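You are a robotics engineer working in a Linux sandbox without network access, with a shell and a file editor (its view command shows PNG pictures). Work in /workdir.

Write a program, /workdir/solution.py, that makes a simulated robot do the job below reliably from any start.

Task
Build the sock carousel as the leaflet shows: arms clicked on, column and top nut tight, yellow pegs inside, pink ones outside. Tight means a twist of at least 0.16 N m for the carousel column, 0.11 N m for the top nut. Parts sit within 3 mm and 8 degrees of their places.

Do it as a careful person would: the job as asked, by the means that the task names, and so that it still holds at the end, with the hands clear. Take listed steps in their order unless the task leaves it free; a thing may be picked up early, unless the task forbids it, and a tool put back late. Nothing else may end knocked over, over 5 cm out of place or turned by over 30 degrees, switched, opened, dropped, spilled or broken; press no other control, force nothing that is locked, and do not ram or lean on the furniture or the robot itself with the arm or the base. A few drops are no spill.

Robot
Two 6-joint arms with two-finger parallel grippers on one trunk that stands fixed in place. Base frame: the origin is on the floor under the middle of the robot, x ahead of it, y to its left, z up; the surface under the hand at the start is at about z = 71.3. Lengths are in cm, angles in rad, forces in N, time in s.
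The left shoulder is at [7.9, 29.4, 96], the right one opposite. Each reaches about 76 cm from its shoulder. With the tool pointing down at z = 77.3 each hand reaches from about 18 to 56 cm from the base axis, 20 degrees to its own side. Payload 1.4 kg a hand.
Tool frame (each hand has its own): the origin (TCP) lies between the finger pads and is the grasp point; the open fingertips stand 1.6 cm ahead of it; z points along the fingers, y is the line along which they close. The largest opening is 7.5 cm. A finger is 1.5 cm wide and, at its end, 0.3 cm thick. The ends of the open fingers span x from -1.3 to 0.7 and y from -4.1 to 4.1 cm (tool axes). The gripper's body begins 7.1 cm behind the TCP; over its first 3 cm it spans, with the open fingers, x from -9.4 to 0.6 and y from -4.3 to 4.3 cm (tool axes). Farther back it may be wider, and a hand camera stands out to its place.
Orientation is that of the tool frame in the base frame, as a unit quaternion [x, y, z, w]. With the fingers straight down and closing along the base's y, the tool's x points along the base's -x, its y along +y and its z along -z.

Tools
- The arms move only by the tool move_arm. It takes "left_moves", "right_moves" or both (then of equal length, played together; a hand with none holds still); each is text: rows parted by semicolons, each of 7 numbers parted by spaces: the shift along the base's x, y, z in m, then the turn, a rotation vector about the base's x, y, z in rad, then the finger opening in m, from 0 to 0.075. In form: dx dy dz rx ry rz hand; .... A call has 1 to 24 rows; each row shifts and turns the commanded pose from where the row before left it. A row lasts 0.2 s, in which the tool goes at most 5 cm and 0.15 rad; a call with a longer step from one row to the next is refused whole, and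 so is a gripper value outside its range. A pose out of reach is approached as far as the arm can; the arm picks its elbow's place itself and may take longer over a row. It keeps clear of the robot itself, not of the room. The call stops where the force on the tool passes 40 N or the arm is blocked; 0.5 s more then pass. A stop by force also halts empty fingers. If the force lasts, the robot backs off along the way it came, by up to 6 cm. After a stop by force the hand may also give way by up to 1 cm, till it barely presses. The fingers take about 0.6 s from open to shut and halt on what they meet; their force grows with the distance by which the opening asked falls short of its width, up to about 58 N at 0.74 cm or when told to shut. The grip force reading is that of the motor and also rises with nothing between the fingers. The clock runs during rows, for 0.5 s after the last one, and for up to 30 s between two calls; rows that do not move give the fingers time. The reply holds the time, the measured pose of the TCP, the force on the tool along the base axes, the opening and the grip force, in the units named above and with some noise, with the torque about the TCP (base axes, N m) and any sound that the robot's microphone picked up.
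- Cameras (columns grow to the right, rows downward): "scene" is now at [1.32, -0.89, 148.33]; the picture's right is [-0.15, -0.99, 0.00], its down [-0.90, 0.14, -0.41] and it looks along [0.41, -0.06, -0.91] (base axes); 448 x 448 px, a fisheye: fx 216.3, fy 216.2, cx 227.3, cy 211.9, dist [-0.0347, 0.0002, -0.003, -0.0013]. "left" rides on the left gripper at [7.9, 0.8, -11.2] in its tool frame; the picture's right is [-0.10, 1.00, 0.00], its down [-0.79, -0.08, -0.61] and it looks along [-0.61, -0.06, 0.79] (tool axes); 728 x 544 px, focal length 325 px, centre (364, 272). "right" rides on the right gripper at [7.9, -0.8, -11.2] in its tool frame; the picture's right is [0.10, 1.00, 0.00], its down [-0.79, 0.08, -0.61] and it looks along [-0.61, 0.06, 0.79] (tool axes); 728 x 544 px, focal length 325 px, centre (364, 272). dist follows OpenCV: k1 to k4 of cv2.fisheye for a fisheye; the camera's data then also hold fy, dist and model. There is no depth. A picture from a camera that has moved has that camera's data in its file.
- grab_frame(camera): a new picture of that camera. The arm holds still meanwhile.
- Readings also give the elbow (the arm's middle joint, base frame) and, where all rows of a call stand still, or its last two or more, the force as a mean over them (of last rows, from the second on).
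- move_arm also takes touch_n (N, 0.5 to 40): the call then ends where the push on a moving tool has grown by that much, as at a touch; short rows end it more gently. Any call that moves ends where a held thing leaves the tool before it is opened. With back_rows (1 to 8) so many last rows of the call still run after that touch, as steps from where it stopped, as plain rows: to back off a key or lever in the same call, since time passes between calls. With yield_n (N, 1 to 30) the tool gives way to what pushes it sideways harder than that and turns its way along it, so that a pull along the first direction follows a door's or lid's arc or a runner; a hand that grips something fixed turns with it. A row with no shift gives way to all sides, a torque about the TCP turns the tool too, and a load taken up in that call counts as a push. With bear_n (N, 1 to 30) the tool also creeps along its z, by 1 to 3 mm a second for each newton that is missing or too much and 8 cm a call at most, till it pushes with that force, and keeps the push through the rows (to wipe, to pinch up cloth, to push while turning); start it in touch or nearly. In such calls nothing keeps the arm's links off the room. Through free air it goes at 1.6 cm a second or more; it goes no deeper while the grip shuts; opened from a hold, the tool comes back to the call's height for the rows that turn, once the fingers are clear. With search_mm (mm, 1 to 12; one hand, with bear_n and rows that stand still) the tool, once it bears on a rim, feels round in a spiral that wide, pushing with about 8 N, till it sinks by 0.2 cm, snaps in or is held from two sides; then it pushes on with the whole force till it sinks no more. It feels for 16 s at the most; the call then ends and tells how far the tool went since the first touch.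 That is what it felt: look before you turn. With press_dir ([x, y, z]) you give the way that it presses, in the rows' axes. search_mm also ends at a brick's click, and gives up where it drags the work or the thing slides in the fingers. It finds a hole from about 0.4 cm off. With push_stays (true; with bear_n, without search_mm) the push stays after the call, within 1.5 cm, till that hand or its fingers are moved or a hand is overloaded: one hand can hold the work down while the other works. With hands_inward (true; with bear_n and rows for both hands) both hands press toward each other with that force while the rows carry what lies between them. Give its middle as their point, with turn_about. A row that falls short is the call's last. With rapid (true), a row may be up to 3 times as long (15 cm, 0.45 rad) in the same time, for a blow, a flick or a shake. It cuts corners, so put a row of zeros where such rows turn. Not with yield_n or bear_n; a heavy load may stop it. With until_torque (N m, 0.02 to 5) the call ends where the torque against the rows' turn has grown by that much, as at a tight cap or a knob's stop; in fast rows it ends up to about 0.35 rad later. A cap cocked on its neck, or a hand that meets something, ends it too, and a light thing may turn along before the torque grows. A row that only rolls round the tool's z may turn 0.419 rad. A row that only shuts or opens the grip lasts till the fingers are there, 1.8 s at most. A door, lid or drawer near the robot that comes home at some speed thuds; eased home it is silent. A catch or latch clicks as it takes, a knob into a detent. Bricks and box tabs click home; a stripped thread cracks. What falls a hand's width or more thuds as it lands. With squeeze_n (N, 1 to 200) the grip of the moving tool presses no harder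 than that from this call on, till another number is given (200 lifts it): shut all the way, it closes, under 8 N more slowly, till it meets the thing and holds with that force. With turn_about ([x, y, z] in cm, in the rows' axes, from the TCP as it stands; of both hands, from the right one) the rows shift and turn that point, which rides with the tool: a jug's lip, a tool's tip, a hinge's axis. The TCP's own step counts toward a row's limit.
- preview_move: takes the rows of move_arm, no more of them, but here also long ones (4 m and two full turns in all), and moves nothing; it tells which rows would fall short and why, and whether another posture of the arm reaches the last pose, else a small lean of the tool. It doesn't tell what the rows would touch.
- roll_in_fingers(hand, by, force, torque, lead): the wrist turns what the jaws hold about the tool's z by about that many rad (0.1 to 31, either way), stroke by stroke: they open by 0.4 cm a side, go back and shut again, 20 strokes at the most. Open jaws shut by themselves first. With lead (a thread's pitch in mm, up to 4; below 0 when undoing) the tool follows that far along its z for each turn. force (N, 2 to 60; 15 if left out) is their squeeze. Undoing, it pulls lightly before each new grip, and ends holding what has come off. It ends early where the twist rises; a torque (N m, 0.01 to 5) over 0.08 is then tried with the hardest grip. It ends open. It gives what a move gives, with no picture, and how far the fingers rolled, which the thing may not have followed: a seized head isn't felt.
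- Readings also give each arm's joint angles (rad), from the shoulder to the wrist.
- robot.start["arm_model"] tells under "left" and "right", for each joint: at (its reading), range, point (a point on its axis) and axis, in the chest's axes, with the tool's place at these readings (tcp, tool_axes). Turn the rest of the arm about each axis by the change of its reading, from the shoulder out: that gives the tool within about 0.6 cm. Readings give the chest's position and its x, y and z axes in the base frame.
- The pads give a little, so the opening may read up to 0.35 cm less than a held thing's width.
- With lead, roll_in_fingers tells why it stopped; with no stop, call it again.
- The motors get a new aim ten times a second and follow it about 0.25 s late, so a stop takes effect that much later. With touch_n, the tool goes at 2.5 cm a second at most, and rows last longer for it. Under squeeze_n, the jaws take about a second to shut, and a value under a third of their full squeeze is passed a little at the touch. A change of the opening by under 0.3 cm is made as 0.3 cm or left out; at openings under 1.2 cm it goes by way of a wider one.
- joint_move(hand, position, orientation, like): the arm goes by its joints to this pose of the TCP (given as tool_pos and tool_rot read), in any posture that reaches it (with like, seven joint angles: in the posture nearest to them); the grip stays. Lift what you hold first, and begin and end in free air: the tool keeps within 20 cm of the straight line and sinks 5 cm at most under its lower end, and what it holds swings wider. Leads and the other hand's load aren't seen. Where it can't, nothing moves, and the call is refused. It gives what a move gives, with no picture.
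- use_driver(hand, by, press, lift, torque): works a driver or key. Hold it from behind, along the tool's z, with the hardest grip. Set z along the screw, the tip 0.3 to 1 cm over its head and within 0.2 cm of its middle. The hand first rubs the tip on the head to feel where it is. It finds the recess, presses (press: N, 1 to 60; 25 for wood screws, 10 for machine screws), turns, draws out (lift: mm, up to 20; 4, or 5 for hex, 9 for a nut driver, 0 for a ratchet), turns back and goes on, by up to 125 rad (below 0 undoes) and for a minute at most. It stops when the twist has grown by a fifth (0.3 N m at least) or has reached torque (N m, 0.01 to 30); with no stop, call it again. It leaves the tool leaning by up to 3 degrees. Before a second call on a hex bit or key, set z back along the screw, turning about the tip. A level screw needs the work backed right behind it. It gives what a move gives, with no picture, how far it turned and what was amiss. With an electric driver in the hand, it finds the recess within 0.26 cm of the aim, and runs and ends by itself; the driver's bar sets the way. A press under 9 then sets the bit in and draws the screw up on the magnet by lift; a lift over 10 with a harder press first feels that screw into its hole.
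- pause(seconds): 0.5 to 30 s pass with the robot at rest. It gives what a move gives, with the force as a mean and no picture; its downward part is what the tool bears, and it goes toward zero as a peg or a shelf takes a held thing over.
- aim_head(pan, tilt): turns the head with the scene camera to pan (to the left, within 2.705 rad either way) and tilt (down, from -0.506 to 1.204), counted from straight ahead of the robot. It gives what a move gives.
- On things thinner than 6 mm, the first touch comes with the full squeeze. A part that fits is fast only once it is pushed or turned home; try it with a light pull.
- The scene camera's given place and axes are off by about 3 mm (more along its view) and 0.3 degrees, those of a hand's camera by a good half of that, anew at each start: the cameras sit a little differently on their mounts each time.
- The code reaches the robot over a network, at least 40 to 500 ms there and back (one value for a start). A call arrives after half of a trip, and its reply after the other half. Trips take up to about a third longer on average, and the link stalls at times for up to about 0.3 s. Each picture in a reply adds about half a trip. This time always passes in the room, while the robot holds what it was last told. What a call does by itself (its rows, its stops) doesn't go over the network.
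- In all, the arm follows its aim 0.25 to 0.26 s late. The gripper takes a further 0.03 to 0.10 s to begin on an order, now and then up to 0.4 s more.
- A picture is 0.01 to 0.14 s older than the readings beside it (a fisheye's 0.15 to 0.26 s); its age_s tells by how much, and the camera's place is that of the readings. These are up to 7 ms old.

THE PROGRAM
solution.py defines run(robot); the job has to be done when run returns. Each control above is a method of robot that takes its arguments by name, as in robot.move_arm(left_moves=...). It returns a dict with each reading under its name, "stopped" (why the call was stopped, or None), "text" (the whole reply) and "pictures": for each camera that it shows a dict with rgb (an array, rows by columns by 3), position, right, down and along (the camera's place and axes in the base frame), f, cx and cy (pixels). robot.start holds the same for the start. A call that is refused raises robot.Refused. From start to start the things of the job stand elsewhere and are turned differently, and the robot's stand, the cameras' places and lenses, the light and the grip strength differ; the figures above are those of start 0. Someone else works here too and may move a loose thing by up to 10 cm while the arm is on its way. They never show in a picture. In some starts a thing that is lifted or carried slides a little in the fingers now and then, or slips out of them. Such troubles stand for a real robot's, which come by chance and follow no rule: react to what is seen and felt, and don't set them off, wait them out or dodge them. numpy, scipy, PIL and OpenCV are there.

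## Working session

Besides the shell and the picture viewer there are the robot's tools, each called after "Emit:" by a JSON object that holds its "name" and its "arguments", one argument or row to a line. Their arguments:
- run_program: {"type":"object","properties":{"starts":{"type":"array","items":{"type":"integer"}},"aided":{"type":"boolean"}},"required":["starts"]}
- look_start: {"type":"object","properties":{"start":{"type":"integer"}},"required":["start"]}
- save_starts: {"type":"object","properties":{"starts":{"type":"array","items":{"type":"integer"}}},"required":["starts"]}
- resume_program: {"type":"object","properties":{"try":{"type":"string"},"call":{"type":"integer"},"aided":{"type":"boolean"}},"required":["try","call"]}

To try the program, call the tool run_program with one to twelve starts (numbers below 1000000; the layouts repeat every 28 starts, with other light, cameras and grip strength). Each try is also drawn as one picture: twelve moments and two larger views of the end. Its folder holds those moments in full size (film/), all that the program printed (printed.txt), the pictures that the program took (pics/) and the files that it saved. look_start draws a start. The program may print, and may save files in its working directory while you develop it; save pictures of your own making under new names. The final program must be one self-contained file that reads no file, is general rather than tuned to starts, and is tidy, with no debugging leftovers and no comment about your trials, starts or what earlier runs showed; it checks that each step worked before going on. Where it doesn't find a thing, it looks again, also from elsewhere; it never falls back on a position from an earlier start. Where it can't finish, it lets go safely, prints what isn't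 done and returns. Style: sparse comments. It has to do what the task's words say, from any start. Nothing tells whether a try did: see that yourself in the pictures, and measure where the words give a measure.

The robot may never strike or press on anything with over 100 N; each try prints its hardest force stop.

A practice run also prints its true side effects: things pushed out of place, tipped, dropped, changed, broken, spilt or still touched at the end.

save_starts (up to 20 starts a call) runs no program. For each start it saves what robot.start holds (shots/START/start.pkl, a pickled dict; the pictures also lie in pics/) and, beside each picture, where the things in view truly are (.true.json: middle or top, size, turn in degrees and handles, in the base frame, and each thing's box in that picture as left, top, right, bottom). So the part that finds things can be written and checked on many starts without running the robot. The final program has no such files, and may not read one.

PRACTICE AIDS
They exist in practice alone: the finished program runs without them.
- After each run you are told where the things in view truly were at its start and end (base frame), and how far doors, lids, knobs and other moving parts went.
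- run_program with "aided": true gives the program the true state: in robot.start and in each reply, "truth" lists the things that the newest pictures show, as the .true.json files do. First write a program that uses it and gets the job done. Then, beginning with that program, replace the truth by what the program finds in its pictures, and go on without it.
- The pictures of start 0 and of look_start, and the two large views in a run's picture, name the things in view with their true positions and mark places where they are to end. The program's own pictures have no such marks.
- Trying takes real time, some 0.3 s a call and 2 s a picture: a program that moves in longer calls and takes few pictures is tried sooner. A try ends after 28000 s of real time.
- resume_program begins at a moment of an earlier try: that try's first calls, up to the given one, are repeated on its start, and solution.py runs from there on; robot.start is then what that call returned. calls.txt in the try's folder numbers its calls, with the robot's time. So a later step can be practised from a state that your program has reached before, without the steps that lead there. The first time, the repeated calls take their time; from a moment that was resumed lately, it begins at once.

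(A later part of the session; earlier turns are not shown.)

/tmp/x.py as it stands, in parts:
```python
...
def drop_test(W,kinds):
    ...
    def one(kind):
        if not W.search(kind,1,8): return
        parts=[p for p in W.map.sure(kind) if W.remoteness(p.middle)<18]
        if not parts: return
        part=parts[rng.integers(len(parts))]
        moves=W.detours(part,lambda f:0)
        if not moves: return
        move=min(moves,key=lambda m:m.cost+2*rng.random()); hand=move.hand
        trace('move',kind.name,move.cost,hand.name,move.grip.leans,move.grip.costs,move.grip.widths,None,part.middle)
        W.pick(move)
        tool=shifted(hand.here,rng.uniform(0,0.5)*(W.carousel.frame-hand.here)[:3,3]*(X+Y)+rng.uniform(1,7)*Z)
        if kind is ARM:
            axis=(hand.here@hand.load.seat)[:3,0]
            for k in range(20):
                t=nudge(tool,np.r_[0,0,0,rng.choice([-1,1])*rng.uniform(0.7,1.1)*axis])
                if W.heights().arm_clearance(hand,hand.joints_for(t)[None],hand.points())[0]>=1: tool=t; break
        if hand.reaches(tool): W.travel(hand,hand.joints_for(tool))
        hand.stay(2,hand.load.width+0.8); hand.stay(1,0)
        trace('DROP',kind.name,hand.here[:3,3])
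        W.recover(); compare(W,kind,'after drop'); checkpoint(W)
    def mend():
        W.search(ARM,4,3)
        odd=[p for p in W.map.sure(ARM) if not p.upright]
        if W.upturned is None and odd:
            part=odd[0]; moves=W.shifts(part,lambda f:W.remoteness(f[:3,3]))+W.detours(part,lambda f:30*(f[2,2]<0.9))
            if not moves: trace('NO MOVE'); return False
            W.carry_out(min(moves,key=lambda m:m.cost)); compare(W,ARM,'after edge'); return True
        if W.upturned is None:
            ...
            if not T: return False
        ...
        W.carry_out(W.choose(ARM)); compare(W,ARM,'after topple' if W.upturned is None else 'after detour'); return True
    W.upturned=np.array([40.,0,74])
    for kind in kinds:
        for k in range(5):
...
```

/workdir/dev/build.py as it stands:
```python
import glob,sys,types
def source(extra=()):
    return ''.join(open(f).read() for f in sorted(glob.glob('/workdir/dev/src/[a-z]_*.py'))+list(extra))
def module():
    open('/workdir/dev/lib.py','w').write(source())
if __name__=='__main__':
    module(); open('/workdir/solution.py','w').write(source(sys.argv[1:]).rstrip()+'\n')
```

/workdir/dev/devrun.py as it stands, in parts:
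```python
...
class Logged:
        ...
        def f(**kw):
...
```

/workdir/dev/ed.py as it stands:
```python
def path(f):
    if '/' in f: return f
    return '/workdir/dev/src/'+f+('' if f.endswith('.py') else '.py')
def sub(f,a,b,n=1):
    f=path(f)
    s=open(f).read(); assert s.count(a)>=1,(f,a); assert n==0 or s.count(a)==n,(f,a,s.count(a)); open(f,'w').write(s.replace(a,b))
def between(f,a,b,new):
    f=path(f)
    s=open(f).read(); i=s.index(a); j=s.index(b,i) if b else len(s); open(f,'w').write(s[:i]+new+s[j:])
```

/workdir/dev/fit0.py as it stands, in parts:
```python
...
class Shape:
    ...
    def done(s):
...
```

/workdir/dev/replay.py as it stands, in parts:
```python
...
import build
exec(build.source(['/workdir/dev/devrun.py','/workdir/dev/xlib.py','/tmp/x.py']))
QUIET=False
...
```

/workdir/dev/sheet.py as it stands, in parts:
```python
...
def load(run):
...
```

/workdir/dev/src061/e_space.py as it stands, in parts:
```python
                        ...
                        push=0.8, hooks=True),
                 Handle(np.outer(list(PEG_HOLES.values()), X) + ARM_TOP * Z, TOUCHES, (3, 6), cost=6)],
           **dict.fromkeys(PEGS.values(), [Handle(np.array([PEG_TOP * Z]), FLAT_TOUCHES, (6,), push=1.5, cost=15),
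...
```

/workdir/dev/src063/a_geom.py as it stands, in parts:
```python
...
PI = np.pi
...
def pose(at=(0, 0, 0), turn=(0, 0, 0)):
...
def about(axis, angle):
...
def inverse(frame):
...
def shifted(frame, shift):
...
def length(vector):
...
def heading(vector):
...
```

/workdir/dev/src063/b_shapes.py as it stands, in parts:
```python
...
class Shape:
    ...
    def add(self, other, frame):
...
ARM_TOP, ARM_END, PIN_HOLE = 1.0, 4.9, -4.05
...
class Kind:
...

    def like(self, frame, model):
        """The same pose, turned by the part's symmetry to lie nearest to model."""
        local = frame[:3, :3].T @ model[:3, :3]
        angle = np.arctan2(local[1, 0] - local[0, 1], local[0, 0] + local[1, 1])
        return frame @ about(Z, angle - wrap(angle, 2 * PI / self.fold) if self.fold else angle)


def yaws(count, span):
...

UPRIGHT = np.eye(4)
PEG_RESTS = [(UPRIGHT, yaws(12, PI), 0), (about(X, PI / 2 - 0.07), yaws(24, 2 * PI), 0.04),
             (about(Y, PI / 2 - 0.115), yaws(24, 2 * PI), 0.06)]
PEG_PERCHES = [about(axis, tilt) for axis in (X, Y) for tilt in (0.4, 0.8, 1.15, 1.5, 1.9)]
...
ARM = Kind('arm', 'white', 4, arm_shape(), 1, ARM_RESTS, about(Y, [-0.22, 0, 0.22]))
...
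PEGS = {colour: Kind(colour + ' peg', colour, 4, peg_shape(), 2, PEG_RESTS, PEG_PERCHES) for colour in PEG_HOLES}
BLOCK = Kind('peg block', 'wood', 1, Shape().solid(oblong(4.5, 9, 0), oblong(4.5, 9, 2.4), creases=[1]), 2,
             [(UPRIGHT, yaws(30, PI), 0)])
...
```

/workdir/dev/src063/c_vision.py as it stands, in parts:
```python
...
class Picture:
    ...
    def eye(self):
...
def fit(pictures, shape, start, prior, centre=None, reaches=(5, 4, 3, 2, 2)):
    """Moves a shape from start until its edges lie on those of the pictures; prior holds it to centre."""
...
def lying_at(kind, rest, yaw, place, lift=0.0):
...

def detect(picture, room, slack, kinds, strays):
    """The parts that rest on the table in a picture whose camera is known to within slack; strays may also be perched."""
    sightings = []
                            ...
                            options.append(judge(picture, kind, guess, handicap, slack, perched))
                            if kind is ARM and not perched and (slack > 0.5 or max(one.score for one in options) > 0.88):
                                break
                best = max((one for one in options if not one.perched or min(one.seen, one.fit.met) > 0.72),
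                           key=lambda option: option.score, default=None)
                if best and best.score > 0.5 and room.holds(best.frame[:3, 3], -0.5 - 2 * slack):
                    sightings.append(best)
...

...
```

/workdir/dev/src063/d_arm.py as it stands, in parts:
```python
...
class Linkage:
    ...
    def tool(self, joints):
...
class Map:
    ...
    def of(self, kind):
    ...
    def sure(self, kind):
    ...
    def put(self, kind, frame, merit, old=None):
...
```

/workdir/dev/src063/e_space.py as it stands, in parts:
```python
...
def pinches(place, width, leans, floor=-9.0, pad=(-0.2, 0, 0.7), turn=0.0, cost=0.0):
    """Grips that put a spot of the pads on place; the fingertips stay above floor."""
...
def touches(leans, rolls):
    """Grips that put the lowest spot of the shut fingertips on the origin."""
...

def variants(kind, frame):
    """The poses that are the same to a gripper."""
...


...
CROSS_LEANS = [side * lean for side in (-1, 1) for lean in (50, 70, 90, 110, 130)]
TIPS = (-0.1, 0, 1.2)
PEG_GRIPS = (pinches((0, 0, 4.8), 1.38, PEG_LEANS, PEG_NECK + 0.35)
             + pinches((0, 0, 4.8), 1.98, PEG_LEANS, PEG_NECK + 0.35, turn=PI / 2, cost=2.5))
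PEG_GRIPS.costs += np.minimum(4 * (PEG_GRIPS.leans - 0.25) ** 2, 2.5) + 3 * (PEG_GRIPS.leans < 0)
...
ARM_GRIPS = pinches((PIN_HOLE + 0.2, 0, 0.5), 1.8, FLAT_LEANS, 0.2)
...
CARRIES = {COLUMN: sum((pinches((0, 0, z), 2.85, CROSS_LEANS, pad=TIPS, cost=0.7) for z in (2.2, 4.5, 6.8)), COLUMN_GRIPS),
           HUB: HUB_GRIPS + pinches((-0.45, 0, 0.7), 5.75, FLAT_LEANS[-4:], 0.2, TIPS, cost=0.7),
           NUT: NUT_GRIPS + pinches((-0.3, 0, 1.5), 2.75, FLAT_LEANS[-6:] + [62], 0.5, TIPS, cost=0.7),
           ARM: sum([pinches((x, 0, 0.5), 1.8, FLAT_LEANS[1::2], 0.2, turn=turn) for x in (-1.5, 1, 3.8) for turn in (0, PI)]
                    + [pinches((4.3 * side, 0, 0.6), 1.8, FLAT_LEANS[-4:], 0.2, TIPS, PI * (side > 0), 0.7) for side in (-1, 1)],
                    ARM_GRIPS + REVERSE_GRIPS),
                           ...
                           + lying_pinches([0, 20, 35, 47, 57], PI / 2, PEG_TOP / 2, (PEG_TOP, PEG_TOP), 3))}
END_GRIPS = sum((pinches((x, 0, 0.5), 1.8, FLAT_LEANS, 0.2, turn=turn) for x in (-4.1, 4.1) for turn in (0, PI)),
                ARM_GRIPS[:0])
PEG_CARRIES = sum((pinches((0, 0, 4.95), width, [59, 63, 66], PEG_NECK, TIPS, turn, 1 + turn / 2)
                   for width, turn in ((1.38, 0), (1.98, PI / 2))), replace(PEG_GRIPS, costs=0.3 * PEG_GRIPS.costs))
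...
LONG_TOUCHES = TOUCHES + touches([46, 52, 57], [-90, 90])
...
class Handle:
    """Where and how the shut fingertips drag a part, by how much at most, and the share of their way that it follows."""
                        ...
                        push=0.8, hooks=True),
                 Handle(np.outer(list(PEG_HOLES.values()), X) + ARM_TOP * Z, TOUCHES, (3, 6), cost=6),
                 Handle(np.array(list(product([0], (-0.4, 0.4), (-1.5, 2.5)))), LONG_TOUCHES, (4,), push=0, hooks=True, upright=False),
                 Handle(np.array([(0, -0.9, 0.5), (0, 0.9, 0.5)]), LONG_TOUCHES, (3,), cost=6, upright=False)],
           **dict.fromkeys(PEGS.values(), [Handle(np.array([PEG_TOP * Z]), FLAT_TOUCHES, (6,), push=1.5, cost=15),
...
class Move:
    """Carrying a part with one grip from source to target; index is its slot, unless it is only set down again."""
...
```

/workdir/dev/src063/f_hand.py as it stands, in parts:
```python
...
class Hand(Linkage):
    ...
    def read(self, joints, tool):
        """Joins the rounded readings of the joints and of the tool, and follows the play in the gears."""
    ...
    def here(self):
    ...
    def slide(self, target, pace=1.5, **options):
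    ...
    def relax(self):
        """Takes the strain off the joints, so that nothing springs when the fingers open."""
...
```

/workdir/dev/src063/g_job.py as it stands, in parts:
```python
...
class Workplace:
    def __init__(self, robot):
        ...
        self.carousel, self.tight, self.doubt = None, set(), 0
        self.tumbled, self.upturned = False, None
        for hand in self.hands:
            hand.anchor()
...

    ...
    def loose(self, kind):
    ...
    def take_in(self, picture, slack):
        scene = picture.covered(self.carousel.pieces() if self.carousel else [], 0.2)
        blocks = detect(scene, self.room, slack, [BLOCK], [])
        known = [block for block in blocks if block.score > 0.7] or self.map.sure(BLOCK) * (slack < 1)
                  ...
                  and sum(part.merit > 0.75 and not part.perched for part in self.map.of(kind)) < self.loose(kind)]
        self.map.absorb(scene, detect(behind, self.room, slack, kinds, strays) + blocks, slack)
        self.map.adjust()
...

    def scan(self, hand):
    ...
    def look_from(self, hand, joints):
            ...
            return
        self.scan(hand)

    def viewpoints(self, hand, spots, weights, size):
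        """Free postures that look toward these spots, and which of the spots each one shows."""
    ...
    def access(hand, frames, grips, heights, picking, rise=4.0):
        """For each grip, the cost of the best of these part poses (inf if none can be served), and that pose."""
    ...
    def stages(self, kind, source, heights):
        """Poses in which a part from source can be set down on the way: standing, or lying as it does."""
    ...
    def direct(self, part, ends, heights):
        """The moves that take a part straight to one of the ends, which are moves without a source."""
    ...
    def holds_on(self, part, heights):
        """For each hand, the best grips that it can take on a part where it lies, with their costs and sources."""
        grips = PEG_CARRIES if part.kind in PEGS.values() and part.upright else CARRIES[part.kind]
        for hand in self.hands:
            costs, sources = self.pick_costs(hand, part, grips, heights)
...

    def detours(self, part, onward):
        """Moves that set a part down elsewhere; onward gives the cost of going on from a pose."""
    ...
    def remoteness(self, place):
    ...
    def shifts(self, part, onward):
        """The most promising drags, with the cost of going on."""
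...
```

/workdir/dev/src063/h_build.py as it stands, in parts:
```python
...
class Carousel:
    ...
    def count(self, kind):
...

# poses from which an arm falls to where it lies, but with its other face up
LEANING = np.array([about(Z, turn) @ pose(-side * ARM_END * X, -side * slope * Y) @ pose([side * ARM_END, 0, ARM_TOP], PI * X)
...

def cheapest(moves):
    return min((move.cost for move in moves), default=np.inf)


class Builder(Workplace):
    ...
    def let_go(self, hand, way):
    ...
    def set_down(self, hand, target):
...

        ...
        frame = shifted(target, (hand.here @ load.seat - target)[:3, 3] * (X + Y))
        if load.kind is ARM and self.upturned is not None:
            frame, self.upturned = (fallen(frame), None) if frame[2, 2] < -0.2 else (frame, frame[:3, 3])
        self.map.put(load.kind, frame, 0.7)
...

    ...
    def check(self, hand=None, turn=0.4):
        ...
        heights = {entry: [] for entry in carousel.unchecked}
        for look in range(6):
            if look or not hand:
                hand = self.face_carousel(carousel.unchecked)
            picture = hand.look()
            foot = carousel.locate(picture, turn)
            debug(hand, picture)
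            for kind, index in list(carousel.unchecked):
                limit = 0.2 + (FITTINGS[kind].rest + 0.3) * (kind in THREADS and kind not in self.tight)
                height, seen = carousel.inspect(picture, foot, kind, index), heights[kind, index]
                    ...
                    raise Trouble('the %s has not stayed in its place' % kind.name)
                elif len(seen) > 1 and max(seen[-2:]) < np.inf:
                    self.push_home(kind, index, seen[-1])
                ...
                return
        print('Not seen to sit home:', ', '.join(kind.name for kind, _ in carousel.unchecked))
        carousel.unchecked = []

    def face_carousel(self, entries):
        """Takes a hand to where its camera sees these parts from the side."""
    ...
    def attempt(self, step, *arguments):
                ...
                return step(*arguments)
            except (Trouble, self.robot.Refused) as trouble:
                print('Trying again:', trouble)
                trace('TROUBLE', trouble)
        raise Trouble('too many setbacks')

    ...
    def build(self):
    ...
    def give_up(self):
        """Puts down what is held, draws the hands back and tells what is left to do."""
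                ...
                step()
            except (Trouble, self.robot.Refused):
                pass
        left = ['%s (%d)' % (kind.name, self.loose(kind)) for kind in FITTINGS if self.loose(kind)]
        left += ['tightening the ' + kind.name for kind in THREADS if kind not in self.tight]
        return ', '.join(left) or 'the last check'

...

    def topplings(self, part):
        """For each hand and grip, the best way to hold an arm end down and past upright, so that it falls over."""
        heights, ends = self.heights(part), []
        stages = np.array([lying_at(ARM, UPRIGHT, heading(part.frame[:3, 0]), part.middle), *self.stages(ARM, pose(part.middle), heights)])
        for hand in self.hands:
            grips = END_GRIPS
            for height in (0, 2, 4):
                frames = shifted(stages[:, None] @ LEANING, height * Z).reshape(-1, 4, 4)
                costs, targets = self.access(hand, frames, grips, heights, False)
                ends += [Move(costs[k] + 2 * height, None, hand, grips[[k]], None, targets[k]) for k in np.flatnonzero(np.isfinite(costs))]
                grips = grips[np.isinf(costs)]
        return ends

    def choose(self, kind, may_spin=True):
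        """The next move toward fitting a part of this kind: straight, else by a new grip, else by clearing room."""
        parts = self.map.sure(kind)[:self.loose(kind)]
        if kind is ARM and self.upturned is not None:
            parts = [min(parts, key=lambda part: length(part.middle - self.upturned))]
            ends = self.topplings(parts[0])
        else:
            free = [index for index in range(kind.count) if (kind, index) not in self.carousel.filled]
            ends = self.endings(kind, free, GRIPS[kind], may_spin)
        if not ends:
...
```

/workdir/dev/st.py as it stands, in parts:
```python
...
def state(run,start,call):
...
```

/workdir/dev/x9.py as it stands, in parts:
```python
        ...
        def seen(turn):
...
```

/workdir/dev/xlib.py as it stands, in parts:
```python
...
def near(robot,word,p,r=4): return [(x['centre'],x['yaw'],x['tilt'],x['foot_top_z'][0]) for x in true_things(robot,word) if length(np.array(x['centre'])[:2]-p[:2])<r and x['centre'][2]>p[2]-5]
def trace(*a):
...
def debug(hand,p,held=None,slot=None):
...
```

```bash
cd /workdir && cat dev/final_main.py; cat > /tmp/e.py <<'E'
from ed import *
sub('b_shapes','''        """The same pose, turned by the part's symmetry to lie nearest to model."""
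''','''        """The same pose, turned by the part's symmetry to lie nearest to model."""
        if self.on_edge(frame):
            return max(frame @ HALF_TURNS, key=lambda option: (option * model)[:3, :3].sum())
''')
sub('b_shapes','''    def like(self, frame, model):''','''    def on_edge(self, frame):
        return self is ARM and abs(frame[2, 1]) > 0.9

    def like(self, frame, model):''')
sub('b_shapes','''UPRIGHT = np.eye(4)
''','''UPRIGHT = np.eye(4)
HALF_TURNS = pose(ARM_TOP / 2 * Z, PI * np.array([0 * X, X, Y, Z])) @ pose(-ARM_TOP / 2 * Z)
''')
sub('c_vision','''                best = max((one for one in options if not one.perched or min(one.seen, one.fit.met) > 0.72),
                           key=lambda option: option.score, default=None)
''','''                best = max(filter(is_credible, options), key=lambda option: option.score, default=None)
''')
sub('c_vision','''def detect(picture, room''','''def is_credible(sighting):
    """An unusual pose needs better evidence."""
    if sighting.kind.on_edge(sighting.frame):
        return sighting.score > 0.75
    return not sighting.perched or min(sighting.seen, sighting.fit.met) > 0.72


def detect(picture, room''')
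sub('e_space','''TOUCHES, (3, 6), cost=6),
                 Handle(np.array(list(product([0], (-0.4, 0.4), (-1.5, 2.5)))), LONG_TOUCHES, (4,), push=0, hooks=True, upright=False),
                 Handle(np.array([(0, -0.9, 0.5), (0, 0.9, 0.5)]), LONG_TOUCHES, (3,), cost=6, upright=False)],''','''TOUCHES, (3, 6), cost=6)],''')
sub('e_space','''def variants(kind, frame):''','''def edge_pinches(tilt):
    """Fingertip grips on the upper edge of an arm that is tilted so about its length."""
    grips = sum((pinches((x, 0, 0.55), ARM_TOP, [0, 20, 40], pad=TIPS, turn=turn) for x in (-2, 2) for turn in (0, PI)), NO_GRIPS)
    return replace(grips, frames=pose(ARM_TOP / 2 * Z, -tilt * X) @ grips.frames)


def variants(kind, frame):''')
sub('e_space','''TIPS = (-0.1, 0, 1.2)
''','''TIPS = (-0.1, 0, 1.2)
NO_GRIPS = touches([0], [0])[:0]
''')
sub('e_space','''for turn in (0, PI)),
                ARM_GRIPS[:0])''','''for turn in (0, PI)), NO_GRIPS)
EDGE_GRIPS = edge_pinches(-PI / 2) + edge_pinches(PI / 2)''')
sub('g_job','''        grips = PEG_CARRIES if part.kind in PEGS.values() and part.upright else CARRIES[part.kind]
''','''        grips = (PEG_CARRIES if part.kind in PEGS.values() and part.upright
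                 else EDGE_GRIPS if part.kind.on_edge(part.frame) else CARRIES[part.kind])
''')
between('h_build','''# poses from which an arm falls''','''def cheapest''','''# poses from which an arm falls to where it lies: over its end, with its other face up, and off its edge
LEANING = np.array([about(Z, turn) @ pose(-side * ARM_END * X, -side * slope * Y) @ pose([side * ARM_END, 0, ARM_TOP], PI * X)
                    for turn, side, slope in product((0, PI), (-1, 1), (1.1, 1.22))])
TIPPED = pose(1.3 * Z) @ about(X, yaws(4, 2 * PI) + PI / 4) @ pose(-ARM_TOP / 2 * Z)


def fallen(frame):
    flat = max(frame @ inverse(np.vstack([LEANING[:4], TIPPED])), key=lambda option: option[2, 2])
    return lying_at(ARM, UPRIGHT, heading(flat[:3, 0]), flat[:3, 3])


''')
between('h_build','''        if load.kind is ARM and self.upturned is not None:
            frame, self''','''        self.scan(hand)

    def aim_load''','''        falls = load.kind is ARM and frame[2, 2] < 0.9 and not ARM.on_edge(frame)
        if load.kind is ARM and self.upturned is not None:
            self.upturned = None if falls else frame[:3, 3]
        self.tumbled |= falls
        self.map.put(load.kind, fallen(frame) if falls else frame, 0.7)
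        self.let_go(hand, -6 * hand.here[:3, 2] if falls or hand.here[2, 2] > -0.54 else 5 * Z)
''')
between('h_build','''    def topplings(self, part):''','''        else:
            free = [index''','''    def topplings(self, part):
        """For each hand and grip, the best way to hold an arm on the table so that it falls over."""
        heights, ends = self.heights(part), []
        flat = lying_at(ARM, UPRIGHT, heading(part.frame[:3, 0]), part.middle)
        poses, grips = (TIPPED, EDGE_GRIPS) if ARM.on_edge(part.frame) else (LEANING, END_GRIPS)
        frames = (np.array([flat, *self.stages(ARM, flat, heights)])[:, None] @ poses).reshape(-1, 4, 4)
        for hand, height in product(self.hands, (0, 1.2)):
            costs, targets = self.access(hand, shifted(frames, height * Z), grips, heights, False)
            ends += [Move(costs[k] + 6 * height, None, hand, grips[[k]], None, targets[k]) for k in np.flatnonzero(np.isfinite(costs))]
        return ends

    def choose(self, kind, may_spin=True):
        """The next move toward fitting a part of this kind: straight, else by a new grip, else by clearing room."""
        parts = self.map.sure(kind)[:self.loose(kind)]
        if kind is ARM and self.upturned is not None:
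            parts = [min(parts, key=lambda part: length(part.middle - self.upturned))]
            ends = self.topplings(parts[0])
        elif all(kind.on_edge(part.frame) for part in parts):
            parts, ends = parts[:1], self.topplings(parts[0])
''')
E
dev/py /tmp/e.py; cat dev/st.py; cat > /tmp/t.py <<'E'
from st import *
import time
W=state(63,55,461)
for p in W.map.of(ARM): print(p.middle,p.merit,ARM.on_edge(p.frame))
for p in W.map.of(ARM):
    t=time.time(); ends=W.topplings(p); print(len(ends),sorted(round(e.cost,1) for e in ends)[::4],time.time()-t)
    ms=sorted(W.direct(p,ends,W.heights(p)),key=lambda m:m.cost)
    for m in ms[:2]: print('  ',m.cost,m.hand.name,m.grip.leans,m.target[:3,3],(m.target@m.grip.frames[0])[2,:3],fallen(m.target)[:3,3])
E
dev/py /tmp/t.py
```

```text
def run(robot):
    builder = None
    try:
        builder = Builder(robot)
        builder.build()
        print('The carousel is built.')
    except (Trouble, robot.Refused) as trouble:
        print('Stopped: %s. Not done: %s.' % (trouble, builder.give_up() if builder else 'everything'))
import sys; sys.path.insert(0,'/workdir/dev')
import build,types
S=types.ModuleType('S'); sys.modules['S']=S
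exec(compile(build.source(['/workdir/dev/devrun.py','/workdir/dev/xlib.py']),'S','exec'),S.__dict__)
S.QUIET=False
class Dummy:
    n=0; truth=None
    class Refused(Exception): pass
def state(run,start,call):
    W=S.load_state('/workdir/runs/%03d_start%d/state_%d.pkl'%(run,start,call),Dummy()); S.WORK[0]=W
    W.ground=S.Heights.ground(W.room,W.hands)
    if W.carousel: W.carousel.update()
    W.__dict__.setdefault('tumbled',False); W.__dict__.setdefault('upturned',None)
    return W
globals().update({k:v for k,v in S.__dict__.items() if not k.startswith('__')})
[38.45 -0.45 74.42] 0.9960608357792473 False
[ 37.13 -11.8   74.49] 0.9715131284809032 False
[26.53  8.96 74.88] 0.8837579517504535 True
[73.58  2.92 74.9 ] 0.5819305378526397 True
38 [np.float64(0.3), np.float64(0.7), np.float64(0.8), np.float64(1.1), np.float64(2.5), np.float64(7.6), np.float64(7.8), np.float64(7.9), np.float64(8.1), np.float64(8.3)] 1.6096744537353516
38 [np.float64(0.3), np.float64(0.8), np.float64(1.1), np.float64(1.2), np.float64(2.7), np.float64(7.6), np.float64(7.9), np.float64(8.1), np.float64(8.2), np.float64(8.9)] 1.3179163932800293
96 [np.float64(0.3), np.float64(0.3), np.float64(0.4), np.float64(0.4), np.float64(0.4), np.float64(0.4), np.float64(0.4), np.float64(0.4), np.float64(0.5), np.float64(0.5), np.float64(0.5), np.float64(0.6), np.float64(7.5), np.float64(7.5), np.float64(7.5), np.float64(7.5), np.float64(7.5), np.float64(7.5), np.float64(7.5), np.float64(7.6), np.float64(7.6), np.float64(7.6), np.float64(7.6), np.float64(7.6)] 1.1233694553375244
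   0.6750192026165321 left [0.35] [49.31 10.18 75.65] [-0.24  0.71 -0.66] [49. 10. 74.]
   0.7397801340305616 left [0.] [22.31  4.18 74.95] [-0.   -0.71 -0.71] [22.  4. 74.]
96 [np.float64(0.3), np.float64(0.4), np.float64(0.4), np.float64(0.4), np.float64(0.4), np.float64(0.4), np.float64(0.4), np.float64(0.4), np.float64(0.5), np.float64(0.5), np.float64(0.5), np.float64(0.6), np.float64(7.5), np.float64(7.5), np.float64(7.5), np.float64(7.5), np.float64(7.5), np.float64(7.6), np.float64(7.6), np.float64(7.6), np.float64(7.6), np.float64(7.6), np.float64(7.6), np.float64(7.6)] 0.8628194332122803
```

```bash
cd /workdir && cat > /tmp/e.py <<'E'
from ed import *
sub('h_build','''        for look in range(6):
            if look or not hand:
                hand = self.face_carousel''','''        for left in reversed(range(6 + len(heights) // 2)):
            hand = hand or self.face_carousel''')
sub('h_build','''            debug(hand, picture)
            for kind, index in list(carousel.unchecked):''','''            debug(hand, picture)
            hand = None
            for kind, index in list(carousel.unchecked):''')
sub('h_build','''elif len(seen) > 1 and max(seen[-2:]) < np.inf:''','''elif len(seen) > (left > 2) and max(seen[-2:]) < np.inf:''')
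sub('h_build','''                return
        print('Not seen to sit home:', ', '.join(kind.name for kind, _ in carousel.unchecked))
        carousel.unchecked = []
''','''                break
        trace('unseen', len(carousel.unchecked))
        self.unseen, carousel.unchecked = [kind.name for kind, _ in carousel.unchecked], []
''')
sub('g_job','''        self.tumbled, self.upturned = False, None
''','''        self.tumbled, self.upturned, self.unseen = False, None, []
''')
sub('h_build','''            except (Trouble, self.robot.Refused) as trouble:
                print('Trying again:', trouble)
                trace('TROUBLE', trouble)''','''            except (Trouble, ValueError, self.robot.Refused) as trouble:
                print('Trying again:', trouble)
                trace('TROUBLE', trouble, traceback.format_exc() if isinstance(trouble, ValueError) else '')''')
sub('h_build','''            try:
                step()
            except (Trouble, self.robot.Refused):
                pass
''','''            with suppress(Trouble, ValueError, self.robot.Refused):
                step()
''')
E
dev/py /tmp/e.py
cat > dev/final_main.py <<'E'


def run(robot):
    builder = None
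    try:
        builder = Builder(robot)
        builder.build()
    except (Trouble, ValueError, robot.Refused) as trouble:
        print('Stopped: %s. Not done: %s.' % (trouble, builder.give_up() if builder else 'everything'))
    else:
        print('Not seen to sit home: %s.' % ', '.join(builder.unseen) if builder.unseen else 'The carousel is built.')
E
python3 - <<'E'
s=open('/tmp/x.py').read()
s=s.replace("moves=W.shifts(part,lambda f:W.remoteness(f[:3,3]))+W.detours(part,lambda f:30*(f[2,2]<0.9))","moves=list(W.direct(part,W.topplings(part),W.heights(part)))")
s=s.replace("if not p.upright]","if ARM.on_edge(p.frame)]").replace("    W.upturned=np.array([40.,0,74])\n","").replace("rng.uniform(1,7)*Z","rng.uniform(-1,1.5)*Z").replace("rng.uniform(0.7,1.1)","rng.uniform(0.9,1.25)").replace("n>620","n>300")
open('/tmp/x.py','w').write(s)
E
dev/go "" "" "drop_test(W,[ARM]*12)"
```

```text
(no output)
```

Emit:
{"name": "run_program", "arguments": {
  "starts": [48,55],
  "aided": true
}}

```text
start 48: the program ran to its end; ended at 591 s after 339 calls; force stops 0; side effects: none; picture: runs/064_start48/film.png
truly, at the start (base frame, cm): weighted carousel foot middle [32.2, 23.9, 75.8], turned -66.0 degrees; carousel hub middle [55.3, 11.5, 75.1], turned 93.0 degrees; carousel arm middle [32.7, 1.6, 74.5], turned 179.0 degrees; carousel arm middle [72.1, -1.7, 74.5], turned -66.0 degrees; carousel arm middle [42.5, 7.1, 74.5], turned -44.0 degrees; carousel arm middle [41.2, 3.7, 74.5], turned -42.0 degrees; yellow sock peg middle [61.6, 4.9, 76.6], turned -96.0 degrees; yellow sock peg middle [65.9, 7.3, 76.6], turned -172.0 degrees; yellow sock peg middle [39.4, -9.3, 76.6], turned -77.0 degrees; yellow sock peg middle [48.2, 17.3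, 76.6], turned 10.0 degrees; pink sock peg middle [63.2, 10.0, 76.6], turned -118.0 degrees; pink sock peg middle [46.6, 21.7, 76.6], turned -35.0 degrees; pink sock peg middle [29.5, 7.9, 76.6], turned -123.0 degrees; pink sock peg middle [40.2, -3.8, 76.6], turned 139.0 degrees; carousel column middle [43.8, 12.7, 75.6], turned -54.0 degrees; top nut middle [58.4, -17.2, 75.0], turned -22.0 degrees
truly, at the end (base frame, cm): weighted carousel foot middle [32.2, 23.9, 75.8], turned -66.0 degrees; carousel hub middle [55.3, 11.5, 75.1], turned 93.0 degrees; carousel arm middle [36.1, 3.9, 74.5], turned 29.0 degrees; carousel arm middle [72.1, -1.7, 74.5], turned -66.0 degrees; carousel arm middle [38.2, 13.9, 74.5], turned -47.0 degrees; carousel arm middle [59.4, -27.0, 74.5], turned 145.0 degrees; yellow sock peg middle [61.6, 4.9, 76.6], turned -96.0 degrees; yellow sock peg middle [39.4, -9.3, 76.6], turned -77.0 degrees; yellow sock peg middle [48.2, 17.3, 76.6], turned 10.0 degrees; pink sock peg middle [63.2, 10.0, 76.6], turned -118.0 degrees; pink sock peg middle [46.6, 21.7, 76.6], turned -35.0 degrees; pink sock peg middle [28.0, 8.9, 74.6], turned -123.0 degrees; pink sock peg middle [40.2, -3.8, 76.6], turned 139.0 degrees; carousel column middle [43.8, 12.7, 75.6], turned -54.0 degrees; top nut middle [58.4, -17.2, 75.0], turned -22.0 degrees; peg block middle [50.9, -5.0, 75.2], turned -45.0 degrees
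Trying again: no free way for the right arm
Trying again: the right arm was stopped: stopped in row 4 (right hand): the held thing left the tool; the commanded pose is now the measured one

start 55: the program ran to its end; ended at 309 s after 170 calls; force stops 0; side effects: none; picture: runs/064_start55/film.png
truly, at the start (base frame, cm): weighted carousel foot middle [34.2, 18.5, 75.8], turned -54.0 degrees; carousel hub middle [60.9, 0.2, 75.1], turned 139.0 degrees; carousel arm middle [36.4, -14.3, 74.5], turned 132.0 degrees; carousel arm middle [38.2, -2.8, 74.5], turned -44.0 degrees; carousel arm middle [24.1, 4.3, 74.5], turned -79.0 degrees; carousel arm middle [42.4, 5.9, 74.5], turned 53.0 degrees; yellow sock peg middle [44.4, -8.0, 76.6], turned 45.0 degrees; yellow sock peg middle [29.3, 8.0, 76.6], turned 13.0 degrees; yellow sock peg middle [65.6, -18.8, 76.6], turned -136.0 degrees; yellow sock peg middle [70.7, 0.2, 76.6], turned -176.0 degrees; pink sock peg middle [55.0, -21.3, 76.6], turned -168.0 degrees; pink sock peg middle [43.5, -22.4, 76.6], turned 61.0 degrees; pink sock peg middle [65.9, -10.9, 76.6], turned 45.0 degrees; pink sock peg middle [30.5, -4.8, 76.6], turned 82.0 degrees; carousel column middle [49.0, 13.6, 79.9], turned 126.0 degrees; top nut middle [48.5, 1.9, 75.0], turned -101.0 degrees
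truly, at the end (base frame, cm): weighted carousel foot middle [34.2, 18.5, 75.8], turned -54.0 degrees; carousel hub middle [60.9, 0.2, 75.1], turned 139.0 degrees; carousel arm middle [36.6, -4.7, 74.5], turned 143.0 degrees; carousel arm middle [38.2, -2.8, 74.5], turned -44.0 degrees; carousel arm middle [42.8, 10.9, 74.5], turned -91.0 degrees; carousel arm middle [35.1, 10.6, 75.5], turned 145.0 degrees; yellow sock peg middle [44.4, -8.0, 76.6], turned 45.0 degrees; yellow sock peg middle [29.3, 8.0, 76.6], turned 13.0 degrees; yellow sock peg middle [65.6, -18.8, 76.6], turned -136.0 degrees; yellow sock peg middle [70.7, 0.2, 76.6], turned -176.0 degrees; pink sock peg middle [55.0, -21.3, 76.6], turned -168.0 degrees; pink sock peg middle [43.5, -22.4, 76.6], turned 61.0 degrees; pink sock peg middle [65.9, -10.9, 76.6], turned 45.0 degrees; pink sock peg middle [30.5, -4.8, 76.6], turned 82.0 degrees; carousel column middle [49.0, 13.6, 79.9], turned 126.0 degrees; top nut middle [48.5, 1.9, 75.0], turned -101.0 degrees
Trying again: no free way for the right arm
Trying again: no free way for the right arm
```

```bash
cd /workdir; python3 dev/cmp.py 64 | cut -c1-260; grep -h -E "TROUBLE|NO MOVE|Traceback|Error" runs/064_*/trace.txt | cut -c1-200
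```

```text
/workdir/runs/064_start48/trace.txt
[45] move arm 3.62 left [0.17] [0.02] [1.8] None [43.07  6.98 74.5 ]
[58] DROP arm [37.54 14.35 78.99]
[61] CMP after drop arm [([32.7, 1.6, 74.5], 179.0, 0), ([72.1, -1.7, 74.5], -66.0, 0), ([39.9, 11.8, 74.5], -44.0, 0), ([41.2, 3.7, 74.5], -42.0, 0)] | map [([33.2, 1.4, 74.5], 0, 0.99, False), ([41.7, 3.5, 74.5], 0, 0.98, False), ([40.4, 11.6, 74.5], 0, 0.96
[61] move arm 3.35 right [0.17] [0.02] [1.8] None [33.24  1.43 74.5 ]
[70] TROUBLE no free way for the right arm
[81] move arm 3.63 right [0.52] [0.14] [1.8] None [32.99 -0.01 74.5 ]
[91] DROP arm [32.04  0.58 79.54]
[100] CMP after drop arm [([33.1, 0.4, 74.9], -61.0, 90)] | map [([33.6, 0.3, 74.9], 90, 0.89, False)]
[100] move arm 0.81 left [0.35] [0.06] [1.] None [33.56  0.27 74.9 ]
[121] CMP after edge arm [([33.3, 0.2, 74.5], -31.0, 180)] | map [([33.7, 0.1, 74.5], 0, 0.84, False)]
[121] move arm 4.82 right [0.52] [0.14] [1.8] None [33.69  0.09 74.5 ]
[144] CMP after detour arm [] | map [([60.2, -27.0, 74.5], 0, 0.96, False)]
[144] move arm 1.57 right [0.91] [0.41] [1.8] None [ 60.17 -26.95  74.5 ]
[165] CMP after topple arm [([59.6, -26.7, 74.5], -60.0, 0)] | map [([60.1, -26.7, 74.5], 0, 0.98, False)]
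[165] move arm 5.05 left [0.52] [0.14] [1.8] None [40.27 11.61 74.5 ]
[179] DROP arm [35.89 17.39 79.76]
[182] CMP after drop arm [([38.2, 13.9, 74.5], -47.0, 0)] | map [([38.5, 13.8, 74.5], 0, 0.86, False)]
[182] move arm 3.15 right [0.52] [0.14] [1.8] None [ 60.1  -26.71  74.5 ]
[194] DROP arm [ 50.6  -10.28  79.33]
[208] CMP after drop arm [([33.5, 6.1, 74.5], 90.0, 0)] | map [([33.9, 5.9, 74.5], 0, 0.89, False)]
[208] move arm 3.81 right [0.52] [0.14] [1.8] None [33.89  5.87 74.5 ]
[217] TROUBLE the right arm was stopped: stopped in row 4 (right hand): the held thing lef
[232] NO MOVE
[232] move arm 2.59 left [0.17] [0.02] [1.8] None [41.55  3.48 74.5 ]
[242] DROP arm [36.51 13.39 79.06]
[245] CMP after drop arm [([33.7, 7.1, 74.9], 87.0, 90), ([36.5, 10.8, 74.9], -50.0, 90)] | map [([36.9, 10.5, 74.9], 90, 0.93, False), ([34.1, 6.5, 74.9], 90, 0.86, False)]
[245] move arm 1.63 right [0.35] [0.06] [1.] None [36.91 10.51 74.9 ]
[269] CMP after edge arm [([59.4, -27.0, 74.5], 145.0, 0)] | map [([60.0, -27.3, 74.5], 0, 0.82, False)]
[269] move arm 0.91 right [0.7] [0.24] [1.] None [34.09  6.46 74.9 ]
[289] CMP after edge arm [([46.0, 2.9, 74.5], 34.0, 180)] | map [([46.4, 2.7, 74.5], 0, 0.79, False)]
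[289] move arm 4.38 left [0.35] [0.06] [1.8] None [46.35  2.75 74.5 ]
[314] CMP after detour arm [([41.9, 3.1, 74.5], -30.0, 180)] | map [([42.2, 2.9, 74.5], 0, 1.0, False), ([44.7, 15.0, 74.9], 90, 0.7, False)]
[314] move arm 1.33 left [0.8] [0.32] [1.8] None [42.2   2.93 74.5 ]
[339] CMP after topple arm [([36.1, 3.9, 74.5], 29.0, 0)] | map [([36.5, 3.7, 74.5], 0, 0.96, False)]
/workdir/runs/064_start55/trace.txt
[43] move arm 3.32 right [0.17] [0.02] [1.8] None [24.91  4.17 74.51]
[51] TROUBLE no free way for the right arm
[62] move arm 4.23 right [0.52] [0.14] [1.8] None [43.17  5.82 74.5 ]
[73] DROP arm [39.77  8.15 80.2 ]
[76] CMP after drop arm [([36.4, -14.3, 74.5], 132.0, 0), ([38.2, -2.8, 74.5], -44.0, 0), ([25.2, 1.1, 74.5], -60.0, 0), ([42.4, 8.1, 74.5], 68.0, 180)] | map [([39.0, -2.9, 74.5], 0, 0.99, False), ([37.2, -14.4, 74.5], 0, 0.99, False), ([26.0, 1.0, 74.5], 0, 
[76] move arm 1.21 right [0.8] [0.32] [1.8] None [43.19  8.05 74.5 ]
[98] CMP after topple arm [([35.3, 5.9, 74.5], 120.0, 0)] | map [([36.1, 5.8, 74.5], 0, 0.97, False)]
[98] move arm 3.13 right [0.17] [0.02] [1.8] None [ 37.2  -14.36  74.49]
[109] DROP arm [36.87 -7.21 78.54]
[117] CMP after drop arm [([36.6, -4.7, 74.5], 143.0, 0)] | map [([38.9, -2.9, 74.5], 0, 0.99, False), ([37.3, -4.8, 74.5], 0, 0.83, False)]
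[117] move arm 3.24 right [0.52] [0.14] [1.8] None [25.81  1.06 74.5 ]
[125] TROUBLE no free way for the right arm
[139] move arm 3.14 left [0.52] [0.14] [1.8] None [35.92  5.87 74.5 ]
[153] DROP arm [35.75  9.87 80.11]
[156] CMP after drop arm [([42.5, 8.1, 74.5], -88.0, 0), ([35.1, 10.6, 75.5], 145.0, 16)] | map [([43.1, 8.0, 74.5], 0, 0.87, False), ([36.2, 9.8, 74.5], 0, 0.73, False)]
[156] move arm 3.33 left [0.17] [0.02] [1.8] None [43.14  8.05 74.5 ]
[167] DROP arm [41.57  6.87 80.01]
[170] CMP after drop arm [([42.8, 10.9, 74.5], -91.0, 0)] | map [([43.4, 10.9, 74.5], 0, 0.8, False)]
[70] TROUBLE no free way for the right arm 
[217] TROUBLE the right arm was stopped: stopped in row 4 (right hand): the held thing left the tool; the commanded pose is now the measured one 
[232] NO MOVE
[51] TROUBLE no free way for the right arm 
[125] TROUBLE no free way for the right arm 
```

```bash
cd /workdir && grep -n "def guesses" -A24 dev/src/c_vision.py; cp /tmp/x.py dev/x_drop.py; cat dev/devrun.py | head -80; cat dev/sum.py
```

```text
280:def guesses(picture, kind, evidence, pixel, reach, area, perched):
281-    every_yaw = max((turns for _, turns, _ in kind.rests), key=len)
282-    for rest, turns, handicap in [(tilt, every_yaw, 0.12) for tilt in kind.perches] if perched else kind.rests:
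283-        height = point(kind.shape.on_table(rest), kind.shape.middle)[2]
284-        lift = max(0, TABLE + 2.4 - height) if perched else 0
285-        place = picture.cast(pixel, height + lift)
286-        if not kind.shape.radius + 1 < picture.depth(place) < (40 if perched or kind is ARM and handicap else 150):
287-            continue
288-        first = lying_at(kind, rest, 0, place, lift)
289-        if not 0.3 < area / (picture.draw(kind.shape, first).sum() + 1) < 6:
290-            continue
291-        frames = pose(place) @ about(Z, np.array(turns)) @ pose(-place) @ first
292-        found = match_outline(picture, kind, frames, evidence, reach)
293-        best = np.argmax([score for score, _ in found])
294-        if found[best][0] > 0.35:
295-            middle = pixel + found[best][1]
296-            if rest is UPRIGHT and kind in PEGS.values() and in_block(picture, picture.cast(middle, height + BLOCK_FLOOR)):
297-                lift = BLOCK_FLOOR
298-            frame = lying_at(kind, rest, turns[best], picture.cast(middle, height + lift), lift)
299-            yield frame, handicap
300-            if kind is COLUMN and len(turns) > 1:
301-                yield lying_at(kind, rest, turns[best] + PI, point(frame @ END_FOR_END, kind.shape.middle), lift), handicap
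302-
303-
304-END_FOR_END = pose(COLLAR_TOP * Z, PI * X)
import pickle,time,sys,io,traceback
np.set_printoptions(precision=2,suppress=True,linewidth=200)
class Logged:
    def __init__(s,robot,base=0):
        s._r=robot; s.start=robot.start; s.Refused=robot.Refused; s.log=[]; s.n=base; s.truth=robot.start.get('truth')
    def __getattr__(s,name):
        def f(**kw):
            try: r=getattr(s._r,name)(**kw)
            except s.Refused as e:
                s.n+=1; s.log.append(dict(kind=name,kw=kw,refused=str(e),n=s.n)); raise
            s.n+=1; s.truth=r.get('truth',s.truth); d=dict(r)
            if d.get('pictures'): d['pictures']={c:dict(p,rgb=cv2.imencode('.png',p['rgb'])[1]) for c,p in d['pictures'].items()}
            s.log.append(dict(kind=name,kw=kw,r=d,n=s.n)); return r
        return f
    def save(s):
        b=pickle.dumps(dict(start=s.start,log=s.log))
        for i in range(0,len(b),35000000): open('log.pkl.%02d'%(i//35000000),'wb').write(b[i:i+35000000])
def _registry():
    g=globals(); reg={'kind%d'%i:k for i,k in enumerate(KINDS)}
    reg.update({'cls'+n:v for n,v in g.items() if isinstance(v,type) and v.__module__==Hand.__module__})
    return reg
def dump_state(obj,name):
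    reg={id(v):k for k,v in _registry().items()}
    class P(pickle.Pickler):
        def persistent_id(s,o):
            if isinstance(o,Logged): return 'robot'
            if isinstance(o,(Picture,Heights)): return 'none'
            return reg.get(id(o))
    P(open(name,'wb')).dump(obj)
def load_state(name,robot):
    reg=_registry(); reg['robot']=robot; reg['none']=None
    class U(pickle.Unpickler):
        def persistent_load(s,k): return reg[k]
    return U(open(name,'rb')).load()
def true_things(robot,word): return [t for t in robot.truth or [] if word in t['name']]
"""python3 dev/sum.py RUN.start ... : one line a move"""
import sys,re,glob
for run in sys.argv[1:]:
  a,_,b=run.partition('.')
  for d in sorted(glob.glob('/workdir/runs/%03d_start%s'%(int(a),b or '*')),key=lambda d:int(d.split('start')[1])):
    out=[]
    for l in open(d+'/trace.txt'):
        m=re.match(r'\[(\d+)\] (\w+) (.*)',l)
        if not m: continue
        n,w,rest=int(m[1]),m[2],m[3]
        if w=='move':
            k=re.match(r'(\D+) ([\d.]+) (\w)\w+ \[(.*?)\] \[(.*?)\] \[(.*?)\] (\w+)',rest)
            out.append([n,'%s%s%s%.0f%s'%(k[1][0].upper() if k[7]!='None' else ('>' if float(k[6])==0 else '~')+k[1][0],'',k[3],float(k[4])*57.3,'w' if k[6].strip()=='1.98' else '')])
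        elif w=='dip' and out: out[-1][1]+='.'
        elif w=='TROUBLE':
            t=' !'+rest.replace('the ','').replace('is not where it was','moved')[:34]
            if out: out[-1][1]+= '!' if t in out[-1][1] else t
        elif w=='spin': out.append([n,'spin'])
    print(d[-11:].split('/')[-1],' | '.join('%d %s'%tuple(o) for o in out),'| end',n)
```

```bash
cd /workdir && cat > /tmp/e.py <<'E'
from ed import *
sub('c_vision','''def detect(picture, room, slack, kinds, strays):
    """The parts that rest on the table in a picture whose camera is known to within slack; strays may also be perched."""''','''def detect(picture, room, slack, kinds, strays=(), tumbled=False):
    """The parts on the table in a picture whose camera is known to within slack. Strays may also be perched, and
    an arm that has tumbled may lie on its edge."""''')
sub('c_vision','''(slack > 0.5 or max(one.score''','''(not tumbled or max(one.score''')
sub('g_job','''[BLOCK], [])''','''[BLOCK])''')
sub('g_job','''kinds, strays) + blocks''','''kinds, strays, self.tumbled) + blocks''')
E
dev/py /tmp/e.py
cat > /tmp/x.py <<'E'
def proud_test(W):
    real=W.press; done=set()
    def press(hand,tool,sure=True):
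        n=sum(W.carousel.count(k) for k in PEGS.values())
        if hand.load and n in (1,6) and n not in done and sure:
            for push in (6,6,6,9,9,9,12,12):
                before=(hand.here-tool)[2,3]
                hand.slide(shifted(tool,(before-0.7)*Z),0.5,push=push)
                if (hand.here-tool)[2,3]<(1.9 if n==1 else 1.4):
                    hand.relax(); done.add(n); trace('LEFT PROUD',(hand.here-tool)[2,3],near(hand.robot,'peg',tool[:3,3],3)); return 0
        return real(hand,tool,sure)
    Builder.press=lambda s,*a: press(*a)
    W.build()
E
dev/go "" "" "proud_test(W)"
```

```text
(no output)
```

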